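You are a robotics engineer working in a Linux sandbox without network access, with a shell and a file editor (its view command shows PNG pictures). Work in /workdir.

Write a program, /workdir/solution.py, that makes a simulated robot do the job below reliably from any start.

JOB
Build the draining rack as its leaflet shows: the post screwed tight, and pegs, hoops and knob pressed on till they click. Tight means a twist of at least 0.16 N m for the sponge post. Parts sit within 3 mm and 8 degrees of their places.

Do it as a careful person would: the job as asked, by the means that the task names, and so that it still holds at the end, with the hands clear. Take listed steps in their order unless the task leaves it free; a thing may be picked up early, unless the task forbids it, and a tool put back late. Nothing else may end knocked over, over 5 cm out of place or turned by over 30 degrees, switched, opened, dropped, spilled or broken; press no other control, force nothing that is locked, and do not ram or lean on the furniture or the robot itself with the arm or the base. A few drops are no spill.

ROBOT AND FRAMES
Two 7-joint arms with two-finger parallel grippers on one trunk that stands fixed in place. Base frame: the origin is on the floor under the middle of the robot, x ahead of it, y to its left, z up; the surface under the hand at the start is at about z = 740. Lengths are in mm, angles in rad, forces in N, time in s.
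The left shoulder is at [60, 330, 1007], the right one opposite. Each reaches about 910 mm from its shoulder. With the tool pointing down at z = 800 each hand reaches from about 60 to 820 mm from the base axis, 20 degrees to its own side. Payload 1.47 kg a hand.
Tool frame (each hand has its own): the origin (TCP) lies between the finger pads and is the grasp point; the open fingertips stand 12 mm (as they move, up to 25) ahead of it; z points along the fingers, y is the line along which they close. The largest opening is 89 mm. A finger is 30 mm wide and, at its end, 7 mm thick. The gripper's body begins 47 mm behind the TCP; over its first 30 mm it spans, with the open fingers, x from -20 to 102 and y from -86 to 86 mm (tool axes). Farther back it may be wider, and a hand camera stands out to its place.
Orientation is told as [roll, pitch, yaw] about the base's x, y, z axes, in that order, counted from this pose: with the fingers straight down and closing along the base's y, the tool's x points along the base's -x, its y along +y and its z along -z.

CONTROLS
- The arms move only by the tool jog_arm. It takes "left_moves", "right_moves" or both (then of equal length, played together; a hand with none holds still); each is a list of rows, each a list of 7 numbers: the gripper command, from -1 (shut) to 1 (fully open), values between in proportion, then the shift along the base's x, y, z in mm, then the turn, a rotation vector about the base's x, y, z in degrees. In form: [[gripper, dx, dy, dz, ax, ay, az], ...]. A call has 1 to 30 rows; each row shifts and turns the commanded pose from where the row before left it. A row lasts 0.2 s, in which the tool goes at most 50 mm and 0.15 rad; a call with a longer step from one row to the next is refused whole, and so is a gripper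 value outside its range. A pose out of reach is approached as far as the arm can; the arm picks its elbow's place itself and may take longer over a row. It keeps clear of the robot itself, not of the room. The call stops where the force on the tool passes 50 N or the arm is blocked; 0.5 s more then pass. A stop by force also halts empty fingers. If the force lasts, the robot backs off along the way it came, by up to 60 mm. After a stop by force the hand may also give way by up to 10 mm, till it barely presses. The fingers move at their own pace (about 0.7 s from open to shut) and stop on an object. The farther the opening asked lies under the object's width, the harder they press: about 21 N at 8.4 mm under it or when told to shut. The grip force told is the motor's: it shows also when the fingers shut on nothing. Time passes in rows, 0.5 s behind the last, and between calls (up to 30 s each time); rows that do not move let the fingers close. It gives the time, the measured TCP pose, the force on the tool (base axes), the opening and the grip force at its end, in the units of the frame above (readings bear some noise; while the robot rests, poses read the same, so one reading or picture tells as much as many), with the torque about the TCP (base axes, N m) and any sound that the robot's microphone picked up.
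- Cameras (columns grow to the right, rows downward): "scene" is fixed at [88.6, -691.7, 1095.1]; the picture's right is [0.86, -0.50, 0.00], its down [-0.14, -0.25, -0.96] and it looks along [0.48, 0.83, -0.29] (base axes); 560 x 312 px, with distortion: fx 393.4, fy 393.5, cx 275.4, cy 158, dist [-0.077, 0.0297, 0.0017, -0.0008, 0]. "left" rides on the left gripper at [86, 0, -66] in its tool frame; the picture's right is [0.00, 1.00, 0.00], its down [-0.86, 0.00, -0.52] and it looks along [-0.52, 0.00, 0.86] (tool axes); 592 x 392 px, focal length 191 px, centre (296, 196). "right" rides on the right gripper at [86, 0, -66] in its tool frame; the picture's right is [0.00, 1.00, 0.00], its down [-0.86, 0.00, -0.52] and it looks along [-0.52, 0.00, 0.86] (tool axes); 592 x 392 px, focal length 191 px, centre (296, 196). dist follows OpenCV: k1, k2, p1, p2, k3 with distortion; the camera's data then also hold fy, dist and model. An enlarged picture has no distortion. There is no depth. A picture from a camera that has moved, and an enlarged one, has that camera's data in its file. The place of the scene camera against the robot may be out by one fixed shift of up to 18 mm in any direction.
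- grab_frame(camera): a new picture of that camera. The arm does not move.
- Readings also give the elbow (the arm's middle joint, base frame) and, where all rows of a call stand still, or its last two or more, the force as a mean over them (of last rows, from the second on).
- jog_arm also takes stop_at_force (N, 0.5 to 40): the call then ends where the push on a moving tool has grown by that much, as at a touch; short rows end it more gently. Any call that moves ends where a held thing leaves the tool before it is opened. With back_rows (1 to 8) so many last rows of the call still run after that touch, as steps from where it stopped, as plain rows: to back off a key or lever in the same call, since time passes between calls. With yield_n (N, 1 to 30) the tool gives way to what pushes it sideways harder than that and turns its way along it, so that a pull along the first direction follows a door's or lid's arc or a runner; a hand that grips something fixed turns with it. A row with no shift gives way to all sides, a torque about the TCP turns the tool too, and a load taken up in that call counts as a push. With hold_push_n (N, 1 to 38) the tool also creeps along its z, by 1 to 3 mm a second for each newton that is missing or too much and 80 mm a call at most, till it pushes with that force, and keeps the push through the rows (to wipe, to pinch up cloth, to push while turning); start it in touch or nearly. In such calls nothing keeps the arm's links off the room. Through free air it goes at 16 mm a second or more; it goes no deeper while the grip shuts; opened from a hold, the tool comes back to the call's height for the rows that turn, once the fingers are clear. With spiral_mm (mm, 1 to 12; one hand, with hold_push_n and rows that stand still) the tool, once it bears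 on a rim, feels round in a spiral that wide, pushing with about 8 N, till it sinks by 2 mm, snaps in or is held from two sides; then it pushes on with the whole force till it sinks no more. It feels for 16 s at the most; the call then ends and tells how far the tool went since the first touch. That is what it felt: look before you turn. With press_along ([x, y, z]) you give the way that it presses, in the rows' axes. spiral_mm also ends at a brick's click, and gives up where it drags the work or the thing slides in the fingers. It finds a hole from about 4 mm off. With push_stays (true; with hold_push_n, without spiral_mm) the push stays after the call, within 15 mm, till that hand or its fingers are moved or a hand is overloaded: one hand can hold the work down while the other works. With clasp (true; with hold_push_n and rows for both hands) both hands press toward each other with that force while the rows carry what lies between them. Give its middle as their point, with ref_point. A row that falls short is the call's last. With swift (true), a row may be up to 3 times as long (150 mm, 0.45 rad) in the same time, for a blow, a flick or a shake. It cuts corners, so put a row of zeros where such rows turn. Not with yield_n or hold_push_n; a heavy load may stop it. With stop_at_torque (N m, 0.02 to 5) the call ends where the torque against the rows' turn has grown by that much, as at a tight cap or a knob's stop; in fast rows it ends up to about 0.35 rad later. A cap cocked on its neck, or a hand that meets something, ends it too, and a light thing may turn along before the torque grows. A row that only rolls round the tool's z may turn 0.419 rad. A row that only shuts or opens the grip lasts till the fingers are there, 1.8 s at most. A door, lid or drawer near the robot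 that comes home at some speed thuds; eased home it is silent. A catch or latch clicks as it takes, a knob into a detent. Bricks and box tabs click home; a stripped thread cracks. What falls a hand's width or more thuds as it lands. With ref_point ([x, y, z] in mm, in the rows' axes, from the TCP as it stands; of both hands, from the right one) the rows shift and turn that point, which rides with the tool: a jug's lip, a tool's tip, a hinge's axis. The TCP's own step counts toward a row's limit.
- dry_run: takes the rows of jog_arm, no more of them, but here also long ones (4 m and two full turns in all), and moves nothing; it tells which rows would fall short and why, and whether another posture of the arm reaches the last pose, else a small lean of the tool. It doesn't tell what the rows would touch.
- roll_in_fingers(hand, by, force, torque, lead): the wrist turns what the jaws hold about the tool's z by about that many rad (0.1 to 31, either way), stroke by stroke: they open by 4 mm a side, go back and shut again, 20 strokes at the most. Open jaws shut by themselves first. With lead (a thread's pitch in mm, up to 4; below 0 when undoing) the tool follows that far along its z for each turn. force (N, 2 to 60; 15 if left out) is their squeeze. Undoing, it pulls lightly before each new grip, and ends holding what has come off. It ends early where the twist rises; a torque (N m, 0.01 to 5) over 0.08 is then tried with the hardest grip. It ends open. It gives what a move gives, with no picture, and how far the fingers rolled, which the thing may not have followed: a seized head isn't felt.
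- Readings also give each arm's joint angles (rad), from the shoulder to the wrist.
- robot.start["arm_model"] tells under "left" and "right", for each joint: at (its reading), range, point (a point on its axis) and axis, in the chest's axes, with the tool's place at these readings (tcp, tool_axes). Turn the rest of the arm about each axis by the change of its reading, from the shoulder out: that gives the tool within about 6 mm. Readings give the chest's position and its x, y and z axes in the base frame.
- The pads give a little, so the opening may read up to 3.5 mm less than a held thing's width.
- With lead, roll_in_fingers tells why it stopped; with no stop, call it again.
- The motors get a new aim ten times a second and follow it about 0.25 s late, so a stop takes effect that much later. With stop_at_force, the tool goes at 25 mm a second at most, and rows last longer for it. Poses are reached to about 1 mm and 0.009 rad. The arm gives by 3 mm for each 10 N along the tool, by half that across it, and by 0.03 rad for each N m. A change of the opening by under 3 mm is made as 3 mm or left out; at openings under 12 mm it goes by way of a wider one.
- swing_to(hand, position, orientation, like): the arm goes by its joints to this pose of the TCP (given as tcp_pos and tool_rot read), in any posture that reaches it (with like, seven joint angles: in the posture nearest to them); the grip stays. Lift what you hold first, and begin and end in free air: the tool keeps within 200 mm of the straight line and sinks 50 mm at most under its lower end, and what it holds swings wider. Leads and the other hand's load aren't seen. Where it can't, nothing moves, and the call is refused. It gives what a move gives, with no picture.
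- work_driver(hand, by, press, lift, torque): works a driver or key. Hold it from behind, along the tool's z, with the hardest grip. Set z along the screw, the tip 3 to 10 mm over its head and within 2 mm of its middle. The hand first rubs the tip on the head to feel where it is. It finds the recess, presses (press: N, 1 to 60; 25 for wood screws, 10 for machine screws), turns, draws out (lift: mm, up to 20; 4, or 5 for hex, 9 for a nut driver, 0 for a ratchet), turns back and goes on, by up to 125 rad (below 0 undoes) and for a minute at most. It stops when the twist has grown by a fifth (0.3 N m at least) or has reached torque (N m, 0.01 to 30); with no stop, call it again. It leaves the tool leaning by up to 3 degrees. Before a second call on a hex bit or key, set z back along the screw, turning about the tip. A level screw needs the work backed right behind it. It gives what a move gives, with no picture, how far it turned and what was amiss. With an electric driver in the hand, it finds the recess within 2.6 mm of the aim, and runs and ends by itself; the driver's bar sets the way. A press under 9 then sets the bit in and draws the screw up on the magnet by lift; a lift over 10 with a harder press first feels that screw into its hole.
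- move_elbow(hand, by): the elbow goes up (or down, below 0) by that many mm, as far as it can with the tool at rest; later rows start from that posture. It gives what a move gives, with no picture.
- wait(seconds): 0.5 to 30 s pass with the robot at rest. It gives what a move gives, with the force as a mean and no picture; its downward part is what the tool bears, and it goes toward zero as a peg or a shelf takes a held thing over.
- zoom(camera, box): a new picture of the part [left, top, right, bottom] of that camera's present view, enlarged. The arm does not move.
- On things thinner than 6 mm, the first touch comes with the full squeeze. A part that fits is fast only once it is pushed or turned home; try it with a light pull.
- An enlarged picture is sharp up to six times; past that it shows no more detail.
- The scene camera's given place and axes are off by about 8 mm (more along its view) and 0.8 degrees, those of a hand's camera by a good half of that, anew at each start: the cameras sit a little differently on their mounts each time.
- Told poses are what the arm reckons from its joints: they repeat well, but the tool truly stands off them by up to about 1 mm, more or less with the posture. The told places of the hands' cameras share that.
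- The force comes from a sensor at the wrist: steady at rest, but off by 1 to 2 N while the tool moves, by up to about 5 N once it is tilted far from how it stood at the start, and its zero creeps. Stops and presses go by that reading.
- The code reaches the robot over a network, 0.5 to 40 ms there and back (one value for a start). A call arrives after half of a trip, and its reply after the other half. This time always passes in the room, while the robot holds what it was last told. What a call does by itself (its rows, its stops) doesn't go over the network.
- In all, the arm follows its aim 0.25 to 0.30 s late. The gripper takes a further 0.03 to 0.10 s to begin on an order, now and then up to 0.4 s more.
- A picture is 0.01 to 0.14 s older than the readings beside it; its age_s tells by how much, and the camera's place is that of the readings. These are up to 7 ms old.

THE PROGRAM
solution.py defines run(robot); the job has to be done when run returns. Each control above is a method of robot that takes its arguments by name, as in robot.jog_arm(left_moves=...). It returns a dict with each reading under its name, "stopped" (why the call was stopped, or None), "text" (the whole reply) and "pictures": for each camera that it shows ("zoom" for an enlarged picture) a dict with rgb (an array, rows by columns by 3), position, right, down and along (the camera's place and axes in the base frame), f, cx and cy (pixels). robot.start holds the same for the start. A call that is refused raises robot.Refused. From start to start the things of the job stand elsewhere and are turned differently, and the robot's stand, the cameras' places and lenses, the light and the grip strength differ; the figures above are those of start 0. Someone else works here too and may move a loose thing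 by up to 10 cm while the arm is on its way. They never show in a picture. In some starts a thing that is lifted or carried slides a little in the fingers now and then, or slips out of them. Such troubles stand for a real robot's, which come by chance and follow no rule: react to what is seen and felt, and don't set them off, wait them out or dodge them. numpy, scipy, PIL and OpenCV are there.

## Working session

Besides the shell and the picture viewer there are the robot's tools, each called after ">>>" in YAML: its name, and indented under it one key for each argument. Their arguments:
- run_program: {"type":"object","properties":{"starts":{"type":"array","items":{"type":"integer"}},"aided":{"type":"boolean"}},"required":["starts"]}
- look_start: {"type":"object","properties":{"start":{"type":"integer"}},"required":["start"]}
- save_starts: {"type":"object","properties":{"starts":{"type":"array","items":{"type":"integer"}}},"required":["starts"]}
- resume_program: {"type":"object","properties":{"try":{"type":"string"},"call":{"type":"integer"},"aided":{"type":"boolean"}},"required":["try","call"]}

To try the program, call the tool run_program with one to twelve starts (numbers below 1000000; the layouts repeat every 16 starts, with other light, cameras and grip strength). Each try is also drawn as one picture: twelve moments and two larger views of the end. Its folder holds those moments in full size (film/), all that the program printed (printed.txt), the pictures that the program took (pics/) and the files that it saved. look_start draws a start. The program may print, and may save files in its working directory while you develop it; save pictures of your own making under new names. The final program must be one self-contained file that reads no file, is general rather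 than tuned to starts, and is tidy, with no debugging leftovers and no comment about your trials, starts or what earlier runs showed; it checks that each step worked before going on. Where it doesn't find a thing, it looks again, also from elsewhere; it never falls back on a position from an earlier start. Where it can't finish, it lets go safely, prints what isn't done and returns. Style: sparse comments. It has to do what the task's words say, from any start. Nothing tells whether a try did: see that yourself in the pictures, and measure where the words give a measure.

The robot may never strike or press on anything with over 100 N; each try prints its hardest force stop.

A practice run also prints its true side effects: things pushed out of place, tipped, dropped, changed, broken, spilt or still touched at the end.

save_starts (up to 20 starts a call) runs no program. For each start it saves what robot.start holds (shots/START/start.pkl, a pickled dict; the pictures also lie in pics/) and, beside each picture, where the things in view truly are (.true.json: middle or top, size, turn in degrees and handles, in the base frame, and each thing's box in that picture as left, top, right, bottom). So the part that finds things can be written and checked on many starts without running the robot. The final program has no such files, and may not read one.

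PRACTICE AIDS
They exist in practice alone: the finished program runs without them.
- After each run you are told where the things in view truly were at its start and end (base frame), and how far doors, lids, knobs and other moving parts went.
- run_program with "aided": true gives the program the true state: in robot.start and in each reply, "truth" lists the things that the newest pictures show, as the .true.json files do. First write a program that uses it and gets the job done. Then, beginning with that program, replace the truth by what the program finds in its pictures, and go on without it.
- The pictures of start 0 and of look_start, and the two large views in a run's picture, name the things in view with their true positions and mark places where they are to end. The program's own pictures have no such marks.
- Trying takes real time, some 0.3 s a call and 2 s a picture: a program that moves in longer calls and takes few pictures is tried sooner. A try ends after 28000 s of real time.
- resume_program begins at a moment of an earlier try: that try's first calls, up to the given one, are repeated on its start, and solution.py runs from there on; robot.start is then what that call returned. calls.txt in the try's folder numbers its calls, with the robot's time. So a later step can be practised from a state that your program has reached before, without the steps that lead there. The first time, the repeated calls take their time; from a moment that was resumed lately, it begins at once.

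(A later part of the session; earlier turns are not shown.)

>>> run_program:
  starts: [124,125,126,127,128,129,130,131,132,133,134,135]

```text
start 124: the program ran to its end; ended at 1522 s after 1424 calls; force stops 0; side effects: none; picture: runs/044_start124/film.png
truly, at the start (base frame, mm): draining rack base middle [602.0, -103.0, 752.0], turned -85.0 degrees; peg tip middle [471.0, -110.0, 750.0], turned 104.0 degrees; peg tip middle [763.0, 238.0, 750.0], turned -160.0 degrees; peg tip middle [397.0, 154.0, 750.0], turned 133.0 degrees; peg tip middle [502.0, 70.0, 750.0], turned -6.0 degrees; cutlery beaker middle [752.0, -360.0, 780.0], turned 7.0 degrees; cutlery divider middle [670.0, -352.0, 788.0], turned 87.0 degrees; sponge dish middle [592.0, -389.0, 747.0], turned -88.0 degrees; brush hanger middle [480.0, -399.0, 747.0], turned 99.0 degrees; plate hoop middle [654.0, 225.0, 779.0], turned -98.0 degrees; plate hoop middle [613.0, 180.0, 779.0], turned -86.0 degrees; plate hoop middle [625.0, 131.0, 779.0], turned -76.0 degrees; plate hoop middle [578.0, 78.0, 779.0], turned -98.0 degrees; cup peg middle [474.0, 312.0, 750.0], turned 53.0 degrees; cup peg middle [506.0, 173.0, 750.0], turned -134.0 degrees; cup peg middle [815.0, 164.0, 750.0], turned 179.0 degrees
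truly, at the end (base frame, mm): draining rack base middle [602.0, -104.0, 752.0], turned -85.0 degrees; peg tip middle [660.0, -121.0, 833.0], turned 97.0 degrees; peg tip middle [656.0, -76.0, 833.0], turned -156.0 degrees; peg tip middle [649.0, 16.0, 833.0], turned 128.0 degrees; peg tip middle [652.0, -30.0, 833.0], turned -17.0 degrees; cutlery beaker middle [573.0, -203.0, 792.0], turned 11.0 degrees; cutlery divider middle [572.0, -203.0, 804.0], turned 95.0 degrees; sponge dish middle [660.0, -196.0, 810.0], turned -112.0 degrees; brush hanger middle [660.0, -195.0, 851.0], turned 95.0 degrees; plate hoop middle [575.0, -92.0, 791.0], turned -85.0 degrees; plate hoop middle [566.0, 10.0, 791.0], turned -86.0 degrees; plate hoop middle [569.0, -24.0, 791.0], turned -85.0 degrees; plate hoop middle [572.0, -58.0, 791.0], turned -85.0 degrees; cup peg middle [656.0, -75.0, 793.0], turned 82.0 degrees; cup peg middle [649.0, 16.0, 793.0], turned -146.0 degrees; cup peg middle [660.0, -121.0, 793.0], turned 38.0 degrees
cup peg: the cup peg has slipped out of the fingers
cup peg: the right hand did not get through (stopped in row 1 (right hand): the held thing left the tool; the commanded pose is now the measured one)
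peg tip: the peg tip has slipped out of the fingers
peg tip: the fingers did not shut on the peg tip
The rack is built.

start 125: the program ran to its end; ended at 862 s after 875 calls; force stops 0; side effects: none; picture: runs/044_start125/film.png
truly, at the start (base frame, mm): draining rack base middle [677.0, -157.0, 752.0], turned -91.0 degrees; peg tip middle [436.0, 161.0, 750.0], turned -89.0 degrees; peg tip middle [504.0, 64.0, 750.0], turned 25.0 degrees; peg tip middle [549.0, 177.0, 750.0], turned 159.0 degrees; peg tip middle [439.0, 81.0, 750.0], turned -113.0 degrees; cutlery beaker middle [508.0, -324.0, 780.0], turned 12.0 degrees; cutlery divider middle [506.0, -430.0, 788.0], turned -136.0 degrees; sponge dish middle [665.0, -438.0, 747.0], turned -140.0 degrees; brush hanger middle [456.0, -239.0, 747.0], turned -129.0 degrees; plate hoop middle [748.0, 190.0, 779.0], turned -68.0 degrees; plate hoop middle [641.0, 179.0, 779.0], turned -109.0 degrees; plate hoop middle [701.0, 95.0, 779.0], turned -99.0 degrees; plate hoop middle [710.0, 27.0, 779.0], turned -99.0 degrees; cup peg middle [515.0, -99.0, 750.0], turned 131.0 degrees; cup peg middle [524.0, 0.0, 750.0], turned -133.0 degrees; cup peg middle [564.0, 123.0, 750.0], turned -126.0 degrees
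truly, at the end (base frame, mm): draining rack base middle [678.0, -158.0, 752.0], turned -91.0 degrees; peg tip middle [734.0, -180.0, 833.0], turned -89.0 degrees; peg tip middle [735.0, -42.0, 833.0], turned 24.0 degrees; peg tip middle [735.0, -88.0, 833.0], turned 113.0 degrees; peg tip middle [734.0, -135.0, 833.0], turned -113.0 degrees; cutlery beaker middle [639.0, -254.0, 792.0], turned 13.0 degrees; cutlery divider middle [639.0, -255.0, 804.0], turned -179.0 degrees; sponge dish middle [727.0, -255.0, 810.0], turned -81.0 degrees; brush hanger middle [727.0, -254.0, 851.0], turned -90.0 degrees; plate hoop middle [652.0, -109.0, 791.0], turned -91.0 degrees; plate hoop middle [652.0, -143.0, 791.0], turned -91.0 degrees; plate hoop middle [653.0, -41.0, 791.0], turned -91.0 degrees; plate hoop middle [653.0, -75.0, 791.0], turned -91.0 degrees; cup peg middle [734.0, -88.0, 793.0], turned -176.0 degrees; cup peg middle [735.0, -42.0, 793.0], turned -177.0 degrees; cup peg middle [733.0, -180.0, 793.0], turned 169.0 degrees
knob: the fingers did not shut on the knob
The rack is built.

start 126: the program ran to its end; ended at 889 s after 896 calls; force stops 0; side effects: none; picture: runs/044_start126/film.png
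truly, at the start (base frame, mm): draining rack base middle [627.0, -50.0, 752.0], turned -90.0 degrees; peg tip middle [488.0, -38.0, 750.0], turned -22.0 degrees; peg tip middle [414.0, 342.0, 750.0], turned -12.0 degrees; peg tip middle [433.0, -40.0, 750.0], turned 92.0 degrees; peg tip middle [390.0, -18.0, 750.0], turned 139.0 degrees; cutlery beaker middle [672.0, -293.0, 780.0], turned -80.0 degrees; cutlery divider middle [760.0, -369.0, 788.0], turned -47.0 degrees; sponge dish middle [434.0, -121.0, 747.0], turned 62.0 degrees; brush hanger middle [547.0, -333.0, 747.0], turned -7.0 degrees; plate hoop middle [644.0, 300.0, 779.0], turned -108.0 degrees; plate hoop middle [650.0, 229.0, 779.0], turned -98.0 degrees; plate hoop middle [534.0, 215.0, 779.0], turned -114.0 degrees; plate hoop middle [672.0, 176.0, 779.0], turned -92.0 degrees; cup peg middle [504.0, 124.0, 750.0], turned -135.0 degrees; cup peg middle [439.0, 252.0, 750.0], turned -111.0 degrees; cup peg middle [534.0, 309.0, 750.0], turned 119.0 degrees
truly, at the end (base frame, mm): draining rack base middle [627.0, -50.0, 752.0], turned -90.0 degrees; peg tip middle [684.0, 66.0, 833.0], turned -20.0 degrees; peg tip middle [683.0, -72.0, 833.0], turned 49.0 degrees; peg tip middle [683.0, -26.0, 833.0], turned 63.0 degrees; peg tip middle [683.0, 20.0, 833.0], turned 49.0 degrees; cutlery beaker middle [589.0, -146.0, 792.0], turned -80.0 degrees; cutlery divider middle [590.0, -146.0, 804.0], turned 0.0 degrees; sponge dish middle [677.0, -146.0, 810.0], turned 77.0 degrees; brush hanger middle [676.0, -146.0, 851.0], turned 30.0 degrees; plate hoop middle [601.0, -36.0, 791.0], turned -90.0 degrees; plate hoop middle [601.0, 32.0, 791.0], turned -90.0 degrees; plate hoop middle [601.0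, -2.0, 791.0], turned -90.0 degrees; plate hoop middle [601.0, 66.0, 791.0], turned -90.0 degrees; cup peg middle [683.0, 66.0, 793.0], turned -168.0 degrees; cup peg middle [683.0, -72.0, 793.0], turned -110.0 degrees; cup peg middle [683.0, -26.0, 793.0], turned -64.0 degrees
sponge dish: the fingers did not shut on the sponge dish
The rack is built.

start 127: the program ran to its end; ended at 846 s after 875 calls; force stops 0; side effects: none; picture: runs/044_start127/film.png
truly, at the start (base frame, mm): draining rack base middle [661.0, -2.0, 752.0], turned -88.0 degrees; peg tip middle [439.0, 144.0, 750.0], turned 79.0 degrees; peg tip middle [477.0, -33.0, 750.0], turned 2.0 degrees; peg tip middle [516.0, 328.0, 750.0], turned -14.0 degrees; peg tip middle [541.0, -181.0, 750.0], turned -119.0 degrees; cutlery beaker middle [725.0, -218.0, 780.0], turned -53.0 degrees; cutlery divider middle [522.0, -289.0, 788.0], turned 172.0 degrees; sponge dish middle [609.0, -258.0, 747.0], turned 162.0 degrees; brush hanger middle [691.0, -338.0, 747.0], turned 172.0 degrees; plate hoop middle [778.0, 321.0, 779.0], turned -86.0 degrees; plate hoop middle [809.0, 276.0, 779.0], turned -87.0 degrees; plate hoop middle [687.0, 241.0, 779.0], turned -102.0 degrees; plate hoop middle [701.0, 183.0, 779.0], turned -98.0 degrees; cup peg middle [509.0, 250.0, 750.0], turned 141.0 degrees; cup peg middle [450.0, 339.0, 750.0], turned 127.0 degrees; cup peg middle [592.0, 220.0, 750.0], turned -168.0 degrees
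truly, at the end (base frame, mm): draining rack base middle [661.0, -3.0, 752.0], turned -88.0 degrees; peg tip middle [717.0, -24.0, 833.0], turned 110.0 degrees; peg tip middle [713.0, 114.0, 833.0], turned 65.0 degrees; peg tip middle [716.0, 22.0, 833.0], turned 5.0 degrees; peg tip middle [714.0, 68.0, 833.0], turned -102.0 degrees; cutlery beaker middle [627.0, -101.0, 792.0], turned -37.0 degrees; cutlery divider middle [626.0, -100.0, 804.0], turned -178.0 degrees; sponge dish middle [714.0, -98.0, 810.0], turned 14.0 degrees; brush hanger middle [714.0, -98.0, 851.0], turned 154.0 degrees; plate hoop middle [632.0, 78.0, 791.0], turned -88.0 degrees; plate hoop middle [634.0, 10.0, 791.0], turned -88.0 degrees; plate hoop middle [631.0, 112.0, 791.0], turned -88.0 degrees; plate hoop middle [633.0, 44.0, 791.0], turned -88.0 degrees; cup peg middle [713.0, 114.0, 793.0], turned -174.0 degrees; cup peg middle [717.0, -24.0, 793.0], turned -159.0 degrees; cup peg middle [714.0, 68.0, 793.0], turned -121.0 degrees
The rack is built.

start 128: the program ran to its end; ended at 871 s after 880 calls; force stops 0; side effects: none; picture: runs/044_start128/film.png
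truly, at the start (base frame, mm): draining rack base middle [637.0, 6.0, 752.0], turned -92.0 degrees; peg tip middle [421.0, 197.0, 750.0], turned 54.0 degrees; peg tip middle [519.0, 69.0, 750.0], turned -105.0 degrees; peg tip middle [498.0, 203.0, 750.0], turned -26.0 degrees; peg tip middle [523.0, 363.0, 750.0], turned -176.0 degrees; cutlery beaker middle [660.0, -231.0, 780.0], turned -94.0 degrees; cutlery divider middle [514.0, -248.0, 788.0], turned -19.0 degrees; sponge dish middle [572.0, -330.0, 747.0], turned 80.0 degrees; brush hanger middle [501.0, -29.0, 747.0], turned -171.0 degrees; plate hoop middle [552.0, 277.0, 779.0], turned -119.0 degrees; plate hoop middle [675.0, 321.0, 779.0], turned -112.0 degrees; plate hoop middle [674.0, 258.0, 779.0], turned -106.0 degrees; plate hoop middle [632.0, 200.0, 779.0], turned -84.0 degrees; cup peg middle [833.0, 269.0, 750.0], turned 43.0 degrees; cup peg middle [427.0, 68.0, 750.0], turned -108.0 degrees; cup peg middle [412.0, 286.0, 750.0], turned -177.0 degrees
truly, at the end (base frame, mm): draining rack base middle [637.0, 5.0, 752.0], turned -93.0 degrees; peg tip middle [698.0, 119.0, 833.0], turned 22.0 degrees; peg tip middle [694.0, 27.0, 833.0], turned -62.0 degrees; peg tip middle [696.0, 73.0, 833.0], turned -14.0 degrees; peg tip middle [692.0, -19.0, 833.0], turned -164.0 degrees; cutlery beaker middle [595.0, -89.0, 792.0], turned -96.0 degrees; sponge dish middle [683.0, -93.0, 810.0], turned 32.0 degrees; brush hanger middle [682.0, -92.0, 851.0], turned 148.0 degrees; plate hoop middle [611.0, 21.0, 791.0], turned -92.0 degrees; plate hoop middle [613.0, 55.0, 791.0], turned -92.0 degrees; plate hoop middle [614.0, 89.0, 791.0], turned -93.0 degrees; plate hoop middle [616.0, 122.0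, 791.0], turned -93.0 degrees; cup peg middle [692.0, -19.0, 793.0], turned -80.0 degrees; cup peg middle [698.0, 119.0, 793.0], turned -155.0 degrees; cup peg middle [696.0, 73.0, 793.0], turned -97.0 degrees; cup peg middle [694.0, 27.0, 793.0], turned -96.0 degrees
The rack is built.

start 129: the program ran to its end; ended at 1304 s after 1243 calls; force stops 0; side effects: none; picture: runs/044_start129/film.png
truly, at the start (base frame, mm): draining rack base middle [637.0, -20.0, 752.0], turned -91.0 degrees; peg tip middle [451.0, 313.0, 750.0], turned -16.0 degrees; peg tip middle [410.0, 347.0, 750.0], turned 73.0 degrees; peg tip middle [512.0, 212.0, 750.0], turned -100.0 degrees; peg tip middle [561.0, 153.0, 750.0], turned -41.0 degrees; cutlery beaker middle [505.0, -222.0, 780.0], turned 59.0 degrees; cutlery divider middle [734.0, -273.0, 788.0], turned 74.0 degrees; sponge dish middle [406.0, -268.0, 747.0], turned 86.0 degrees; brush hanger middle [440.0, 36.0, 747.0], turned 83.0 degrees; plate hoop middle [587.0, 361.0, 779.0], turned -104.0 degrees; plate hoop middle [662.0, 282.0, 779.0], turned -84.0 degrees; plate hoop middle [643.0, 232.0, 779.0], turned -91.0 degrees; plate hoop middle [674.0, 162.0, 779.0], turned -104.0 degrees; cup peg middle [768.0, 284.0, 750.0], turned -68.0 degrees; cup peg middle [463.0, 196.0, 750.0], turned -139.0 degrees; cup peg middle [381.0, 250.0, 750.0], turned -141.0 degrees
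truly, at the end (base frame, mm): draining rack base middle [637.0, -20.0, 752.0], turned -91.0 degrees; peg tip middle [695.0, 49.0, 833.0], turned 58.0 degrees; peg tip middle [693.0, -43.0, 833.0], turned 177.0 degrees; peg tip middle [694.0, 3.0, 833.0], turned -132.0 degrees; cutlery beaker middle [598.0, -115.0, 792.0], turned 60.0 degrees; cutlery divider middle [599.0, -115.0, 804.0], turned 89.0 degrees; sponge dish middle [686.0, -117.0, 810.0], turned 85.0 degrees; brush hanger middle [685.0, -117.0, 851.0], turned 90.0 degrees; plate hoop middle [612.0, 28.0, 791.0], turned -91.0 degrees; plate hoop middle [613.0, 62.0, 791.0], turned -91.0 degrees; plate hoop middle [612.0, -5.0, 791.0], turned 89.0 degrees; plate hoop middle [614.0, 96.0, 791.0], turned -91.0 degrees; cup peg middle [693.0, -43.0, 793.0], turned -179.0 degrees; cup peg middle [696.0, 95.0, 793.0], turned -154.0 degrees; cup peg middle [695.0, 49.0, 793.0], turned -103.0 degrees; cup peg middle [694.0, 3.0, 793.0], turned 138.0 degrees
plate hoop: the plate hoop has slipped out of the fingers
sponge post: the sponge post has slipped out of the fingers
The rack is built.

start 130: the program ran to its end; ended at 1131 s after 1116 calls; force stops 0; side effects: none; picture: runs/044_start130/film.png
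truly, at the start (base frame, mm): draining rack base middle [687.0, -112.0, 752.0], turned -87.0 degrees; peg tip middle [548.0, 149.0, 750.0], turned -41.0 degrees; peg tip middle [645.0, 131.0, 750.0], turned 73.0 degrees; peg tip middle [484.0, 94.0, 750.0], turned 40.0 degrees; peg tip middle [591.0, 191.0, 750.0], turned 1.0 degrees; cutlery beaker middle [686.0, -332.0, 780.0], turned -86.0 degrees; cutlery divider middle [819.0, -404.0, 788.0], turned 55.0 degrees; sponge dish middle [560.0, -329.0, 747.0], turned 162.0 degrees; brush hanger middle [473.0, -316.0, 747.0], turned 72.0 degrees; plate hoop middle [785.0, 256.0, 779.0], turned -78.0 degrees; plate hoop middle [689.0, 191.0, 779.0], turned -82.0 degrees; plate hoop middle [735.0, 131.0, 779.0], turned -80.0 degrees; plate hoop middle [647.0, 64.0, 779.0], turned -84.0 degrees; cup peg middle [449.0, 264.0, 750.0], turned 178.0 degrees; cup peg middle [526.0, 5.0, 750.0], turned 176.0 degrees; cup peg middle [534.0, -141.0, 750.0], turned -100.0 degrees
truly, at the end (base frame, mm): draining rack base middle [686.0, -112.0, 752.0], turned -87.0 degrees; peg tip middle [739.0, -40.0, 833.0], turned -53.0 degrees; peg tip middle [744.0, -131.0, 833.0], turned 106.0 degrees; peg tip middle [737.0, 6.0, 833.0], turned 26.0 degrees; peg tip middle [742.0, -86.0, 833.0], turned 2.0 degrees; cutlery beaker middle [654.0, -210.0, 792.0], turned -84.0 degrees; cutlery divider middle [654.0, -210.0, 804.0], turned 93.0 degrees; sponge dish middle [741.0, -206.0, 810.0], turned 157.0 degrees; brush hanger middle [741.0, -206.0, 851.0], turned 33.0 degrees; plate hoop middle [660.0, -99.0, 791.0], turned -87.0 degrees; plate hoop middle [657.0, -32.0, 791.0], turned -87.0 degrees; plate hoop middle [658.0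, -66.0, 791.0], turned -87.0 degrees; plate hoop middle [655.0, 2.0, 791.0], turned -87.0 degrees; cup peg middle [739.0, -40.0, 793.0], turned -151.0 degrees; cup peg middle [737.0, 6.0, 793.0], turned -136.0 degrees; cup peg middle [742.0, -86.0, 793.0], turned -151.0 degrees
cup peg: the right hand did not get through (it fell short)
sponge post: the sponge post has slipped out of the fingers
sponge dish: the fingers did not shut on the sponge dish
The rack is built.

start 131: the program ran to its end; ended at 893 s after 876 calls; force stops 0; side effects: none; picture: runs/044_start131/film.png
truly, at the start (base frame, mm): draining rack base middle [639.0, -87.0, 752.0], turned -89.0 degrees; peg tip middle [531.0, 336.0, 750.0], turned -18.0 degrees; peg tip middle [466.0, -118.0, 750.0], turned 68.0 degrees; peg tip middle [501.0, 247.0, 750.0], turned 106.0 degrees; peg tip middle [501.0, -270.0, 750.0], turned -9.0 degrees; cutlery beaker middle [424.0, -238.0, 780.0], turned -23.0 degrees; cutlery divider middle [796.0, -395.0, 788.0], turned -55.0 degrees; sponge dish middle [391.0, -366.0, 747.0], turned -144.0 degrees; brush hanger middle [476.0, -50.0, 747.0], turned 45.0 degrees; plate hoop middle [692.0, 247.0, 779.0], turned -92.0 degrees; plate hoop middle [691.0, 194.0, 779.0], turned -86.0 degrees; plate hoop middle [598.0, 136.0, 779.0], turned -103.0 degrees; plate hoop middle [662.0, 83.0, 779.0], turned -92.0 degrees; cup peg middle [426.0, 98.0, 750.0], turned -76.0 degrees; cup peg middle [582.0, 210.0, 750.0], turned -87.0 degrees; cup peg middle [368.0, -16.0, 750.0], turned 99.0 degrees
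truly, at the end (base frame, mm): draining rack base middle [639.0, -87.0, 752.0], turned -89.0 degrees; peg tip middle [696.0, -108.0, 833.0], turned -3.0 degrees; peg tip middle [694.0, 29.0, 833.0], turned 56.0 degrees; peg tip middle [695.0, -17.0, 833.0], turned 106.0 degrees; peg tip middle [695.0, -63.0, 833.0], turned -128.0 degrees; cutlery beaker middle [603.0, -184.0, 792.0], turned 23.0 degrees; cutlery divider middle [602.0, -184.0, 804.0], turned -89.0 degrees; sponge dish middle [691.0, -182.0, 810.0], turned -98.0 degrees; brush hanger middle [690.0, -182.0, 851.0], turned 91.0 degrees; plate hoop middle [613.0, -74.0, 791.0], turned -89.0 degrees; plate hoop middle [612.0, -6.0, 791.0], turned -89.0 degrees; plate hoop middle [612.0, 28.0, 791.0], turned -89.0 degrees; plate hoop middle [613.0, -40.0, 791.0], turned -89.0 degrees; cup peg middle [695.0, -17.0, 793.0], turned -123.0 degrees; cup peg middle [696.0, -109.0, 793.0], turned -154.0 degrees; cup peg middle [694.0, 29.0, 793.0], turned -94.0 degrees
The rack is built.

start 132: the program ran to its end; ended at 1133 s after 1182 calls; force stops 0; side effects: none; picture: runs/044_start132/film.png
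truly, at the start (base frame, mm): draining rack base middle [663.0, 52.0, 752.0], turned -91.0 degrees; peg tip middle [476.0, 333.0, 750.0], turned -84.0 degrees; peg tip middle [490.0, 295.0, 750.0], turned -85.0 degrees; peg tip middle [537.0, 182.0, 750.0], turned -70.0 degrees; peg tip middle [540.0, 126.0, 750.0], turned 163.0 degrees; cutlery beaker middle [587.0, -174.0, 780.0], turned -17.0 degrees; cutlery divider middle [824.0, -227.0, 788.0], turned 155.0 degrees; sponge dish middle [477.0, 35.0, 747.0], turned -127.0 degrees; brush hanger middle [500.0, -116.0, 747.0], turned 91.0 degrees; plate hoop middle [725.0, 369.0, 779.0], turned -94.0 degrees; plate hoop middle [703.0, 327.0, 779.0], turned -91.0 degrees; plate hoop middle [587.0, 229.0, 779.0], turned -84.0 degrees; plate hoop middle [709.0, 262.0, 779.0], turned -89.0 degrees; cup peg middle [565.0, 318.0, 750.0], turned -19.0 degrees; cup peg middle [548.0, 397.0, 750.0], turned 140.0 degrees; cup peg middle [453.0, 164.0, 750.0], turned -98.0 degrees
truly, at the end (base frame, mm): draining rack base middle [645.0, 41.0, 752.0], turned -96.0 degrees; peg tip middle [703.0, 58.0, 833.0], turned -30.0 degrees; peg tip middle [708.0, 104.0, 833.0], turned -31.0 degrees; peg tip middle [698.0, 12.0, 833.0], turned -133.0 degrees; peg tip middle [714.0, 149.0, 833.0], turned -179.0 degrees; cutlery beaker middle [597.0, -51.0, 792.0], turned -25.0 degrees; cutlery divider middle [597.0, -51.0, 804.0], turned 175.0 degrees; sponge dish middle [684.0, -60.0, 810.0], turned -153.0 degrees; brush hanger middle [684.0, -60.0, 851.0], turned 84.0 degrees; plate hoop middle [624.0, 91.0, 791.0], turned -96.0 degrees; plate hoop middle [632.0, 159.0, 791.0], turned -96.0 degrees; plate hoop middle [620.0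, 57.0, 791.0], turned -96.0 degrees; plate hoop middle [628.0, 125.0, 791.0], turned -96.0 degrees; cup peg middle [708.0, 104.0, 793.0], turned -159.0 degrees; cup peg middle [698.0, 12.0, 793.0], turned 177.0 degrees; cup peg middle [714.0, 149.0, 793.0], turned 134.0 degrees
cup peg: the cup peg has slipped out of the fingers
cup peg: the right hand did not get through (stopped in row 1 (right hand): the arm was blocked (hand on something outside); the commanded pose is now the measured one)
peg tip: the fingers did not shut on the peg tip
The rack is built.

start 133: the program ran to its end; ended at 857 s after 891 calls; force stops 0; side effects: none; picture: runs/044_start133/film.png
truly, at the start (base frame, mm): draining rack base middle [577.0, -150.0, 752.0], turned -90.0 degrees; peg tip middle [786.0, 126.0, 750.0], turned 107.0 degrees; peg tip middle [564.0, 158.0, 750.0], turned -16.0 degrees; peg tip middle [488.0, -393.0, 750.0], turned -6.0 degrees; peg tip middle [484.0, 50.0, 750.0], turned 179.0 degrees; cutlery beaker middle [748.0, -450.0, 780.0], turned -60.0 degrees; cutlery divider middle [409.0, -407.0, 788.0], turned 89.0 degrees; sponge dish middle [593.0, -383.0, 747.0], turned 60.0 degrees; brush hanger middle [369.0, -269.0, 747.0], turned 82.0 degrees; plate hoop middle [605.0, 203.0, 779.0], turned -88.0 degrees; plate hoop middle [646.0, 144.0, 779.0], turned -75.0 degrees; plate hoop middle [626.0, 87.0, 779.0], turned -78.0 degrees; plate hoop middle [621.0, 21.0, 779.0], turned -92.0 degrees; cup peg middle [389.0, 25.0, 750.0], turned -117.0 degrees; cup peg middle [408.0, 148.0, 750.0], turned -166.0 degrees; cup peg middle [412.0, -182.0, 750.0], turned -174.0 degrees
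truly, at the end (base frame, mm): draining rack base middle [577.0, -151.0, 752.0], turned -90.0 degrees; peg tip middle [633.0, -173.0, 833.0], turned 90.0 degrees; peg tip middle [633.0, -127.0, 833.0], turned -27.0 degrees; peg tip middle [634.0, -82.0, 833.0], turned 98.0 degrees; peg tip middle [634.0, -36.0, 833.0], turned 163.0 degrees; cutlery beaker middle [538.0, -246.0, 792.0], turned -135.0 degrees; cutlery divider middle [538.0, -246.0, 804.0], turned -179.0 degrees; sponge dish middle [626.0, -248.0, 810.0], turned 58.0 degrees; brush hanger middle [626.0, -247.0, 851.0], turned 91.0 degrees; plate hoop middle [551.0, -103.0, 791.0], turned -90.0 degrees; plate hoop middle [552.0, -35.0, 791.0], turned -90.0 degrees; plate hoop middle [551.0, -69.0, 791.0], turned -90.0 degrees; plate hoop middle [551.0, -137.0, 791.0], turned -90.0 degrees; cup peg middle [634.0, -36.0, 793.0], turned -140.0 degrees; cup peg middle [633.0, -82.0, 793.0], turned -138.0 degrees; cup peg middle [633.0, -127.0, 793.0], turned -161.0 degrees
The rack is built.

start 134: the program ran to its end; ended at 2491 s after 2295 calls; force stops 0; side effects: none; picture: runs/044_start134/film.png
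truly, at the start (base frame, mm): draining rack base middle [634.0, -36.0, 752.0], turned -89.0 degrees; peg tip middle [489.0, -112.0, 750.0], turned -97.0 degrees; peg tip middle [413.0, -70.0, 750.0], turned 79.0 degrees; peg tip middle [470.0, 245.0, 750.0], turned -149.0 degrees; peg tip middle [389.0, 162.0, 750.0], turned -105.0 degrees; cutlery beaker middle [636.0, -311.0, 780.0], turned -178.0 degrees; cutlery divider middle [418.0, -274.0, 788.0], turned 167.0 degrees; sponge dish middle [767.0, -302.0, 747.0], turned 26.0 degrees; brush hanger middle [497.0, -30.0, 747.0], turned 14.0 degrees; plate hoop middle [764.0, 252.0, 779.0], turned -108.0 degrees; plate hoop middle [625.0, 261.0, 779.0], turned -120.0 degrees; plate hoop middle [666.0, 184.0, 779.0], turned -86.0 degrees; plate hoop middle [640.0, 143.0, 779.0], turned -84.0 degrees; cup peg middle [517.0, 347.0, 750.0], turned 66.0 degrees; cup peg middle [474.0, 167.0, 750.0], turned -139.0 degrees; cup peg middle [469.0, 60.0, 750.0], turned 150.0 degrees
truly, at the end (base frame, mm): draining rack base middle [635.0, -36.0, 752.0], turned -88.0 degrees; peg tip middle [688.0, 81.0, 833.0], turned -79.0 degrees; peg tip middle [689.0, 35.0, 833.0], turned 50.0 degrees; peg tip middle [691.0, -11.0, 833.0], turned -87.0 degrees; peg tip middle [692.0, -57.0, 833.0], turned -163.0 degrees; cutlery beaker middle [601.0, -133.0, 792.0], turned -176.0 degrees; cutlery divider middle [600.0, -134.0, 804.0], turned -178.0 degrees; sponge dish middle [688.0, -131.0, 810.0], turned 42.0 degrees; brush hanger middle [688.0, -131.0, 851.0], turned 33.0 degrees; plate hoop middle [609.0, -23.0, 791.0], turned -88.0 degrees; plate hoop middle [608.0, 11.0, 791.0], turned -88.0 degrees; plate hoop middle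 [606.0, 79.0, 791.0], turned -88.0 degrees; plate hoop middle [607.0, 45.0, 791.0], turned -88.0 degrees; cup peg middle [692.0, -57.0, 793.0], turned -160.0 degrees; cup peg middle [688.0, 81.0, 793.0], turned -92.0 degrees; cup peg middle [691.0, -11.0, 793.0], turned -175.0 degrees
sponge post: the sponge post has slipped out of the fingers
sponge post: the sponge post is nowhere to be seen
sponge post: the sponge post is nowhere to be seen
sponge post: the sponge post is nowhere to be seen
sponge post: the sponge post is nowhere to be seen
sponge post: the sponge post is nowhere to be seen
sponge post: the sponge post is nowhere to be seen
sponge post: the sponge post is nowhere to be seen
sponge post: the sponge post is nowhere to be seen
The rack is built.

start 135: the program ran to its end; ended at 1074 s after 1092 calls; force stops 0; side effects: none; picture: runs/044_start135/film.png
truly, at the start (base frame, mm): draining rack base middle [727.0, -100.0, 752.0], turned -90.0 degrees; peg tip middle [477.0, 59.0, 750.0], turned -177.0 degrees; peg tip middle [538.0, -144.0, 750.0], turned 0.0 degrees; peg tip middle [499.0, -238.0, 750.0], turned 108.0 degrees; peg tip middle [662.0, 88.0, 750.0], turned 152.0 degrees; cutlery beaker middle [709.0, -405.0, 780.0], turned 32.0 degrees; cutlery divider middle [805.0, -390.0, 788.0], turned 133.0 degrees; sponge dish middle [581.0, -276.0, 747.0], turned -56.0 degrees; brush hanger middle [497.0, 6.0, 747.0], turned 7.0 degrees; plate hoop middle [723.0, 244.0, 779.0], turned -56.0 degrees; plate hoop middle [763.0, 182.0, 779.0], turned -89.0 degrees; plate hoop middle [716.0, 133.0, 779.0], turned -90.0 degrees; plate hoop middle [758.0, 75.0, 779.0], turned -97.0 degrees; cup peg middle [538.0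, 85.0, 750.0], turned 165.0 degrees; cup peg middle [609.0, 168.0, 750.0], turned -22.0 degrees; cup peg middle [514.0, 313.0, 750.0], turned -169.0 degrees
truly, at the end (base frame, mm): draining rack base middle [695.0, -116.0, 752.0], turned -102.0 degrees; peg tip middle [763.0, -59.0, 833.0], turned -157.0 degrees; peg tip middle [773.0, -14.0, 833.0], turned -71.0 degrees; peg tip middle [745.0, -149.0, 833.0], turned 69.0 degrees; peg tip middle [754.0, -103.0, 833.0], turned -157.0 degrees; cutlery beaker middle [639.0, -202.0, 792.0], turned 34.0 degrees; cutlery divider middle [639.0, -203.0, 804.0], turned 169.0 degrees; sponge dish middle [725.0, -220.0, 810.0], turned 73.0 degrees; brush hanger middle [725.0, -220.0, 851.0], turned 19.0 degrees; plate hoop middle [679.0, -64.0, 791.0], turned -101.0 degrees; plate hoop middle [686.0, -30.0, 791.0], turned -101.0 degrees; plate hoop middle [692.0, 3.0, 791.0], turned -102.0 degrees; plate hoop middle [672.0, -97.0, 791.0], turned -102.0 degrees; cup peg middle [764.0, -58.0, 793.0], turned -165.0 degrees; cup peg middle [745.0, -149.0, 793.0], turned 180.0 degrees; cup peg middle [773.0, -13.0, 793.0], turned -173.0 degrees
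peg tip: the peg tip has slipped out of the fingers
peg tip: the fingers did not shut on the peg tip
sponge dish: the sponge dish has slipped out of the fingers
The rack is built.
```

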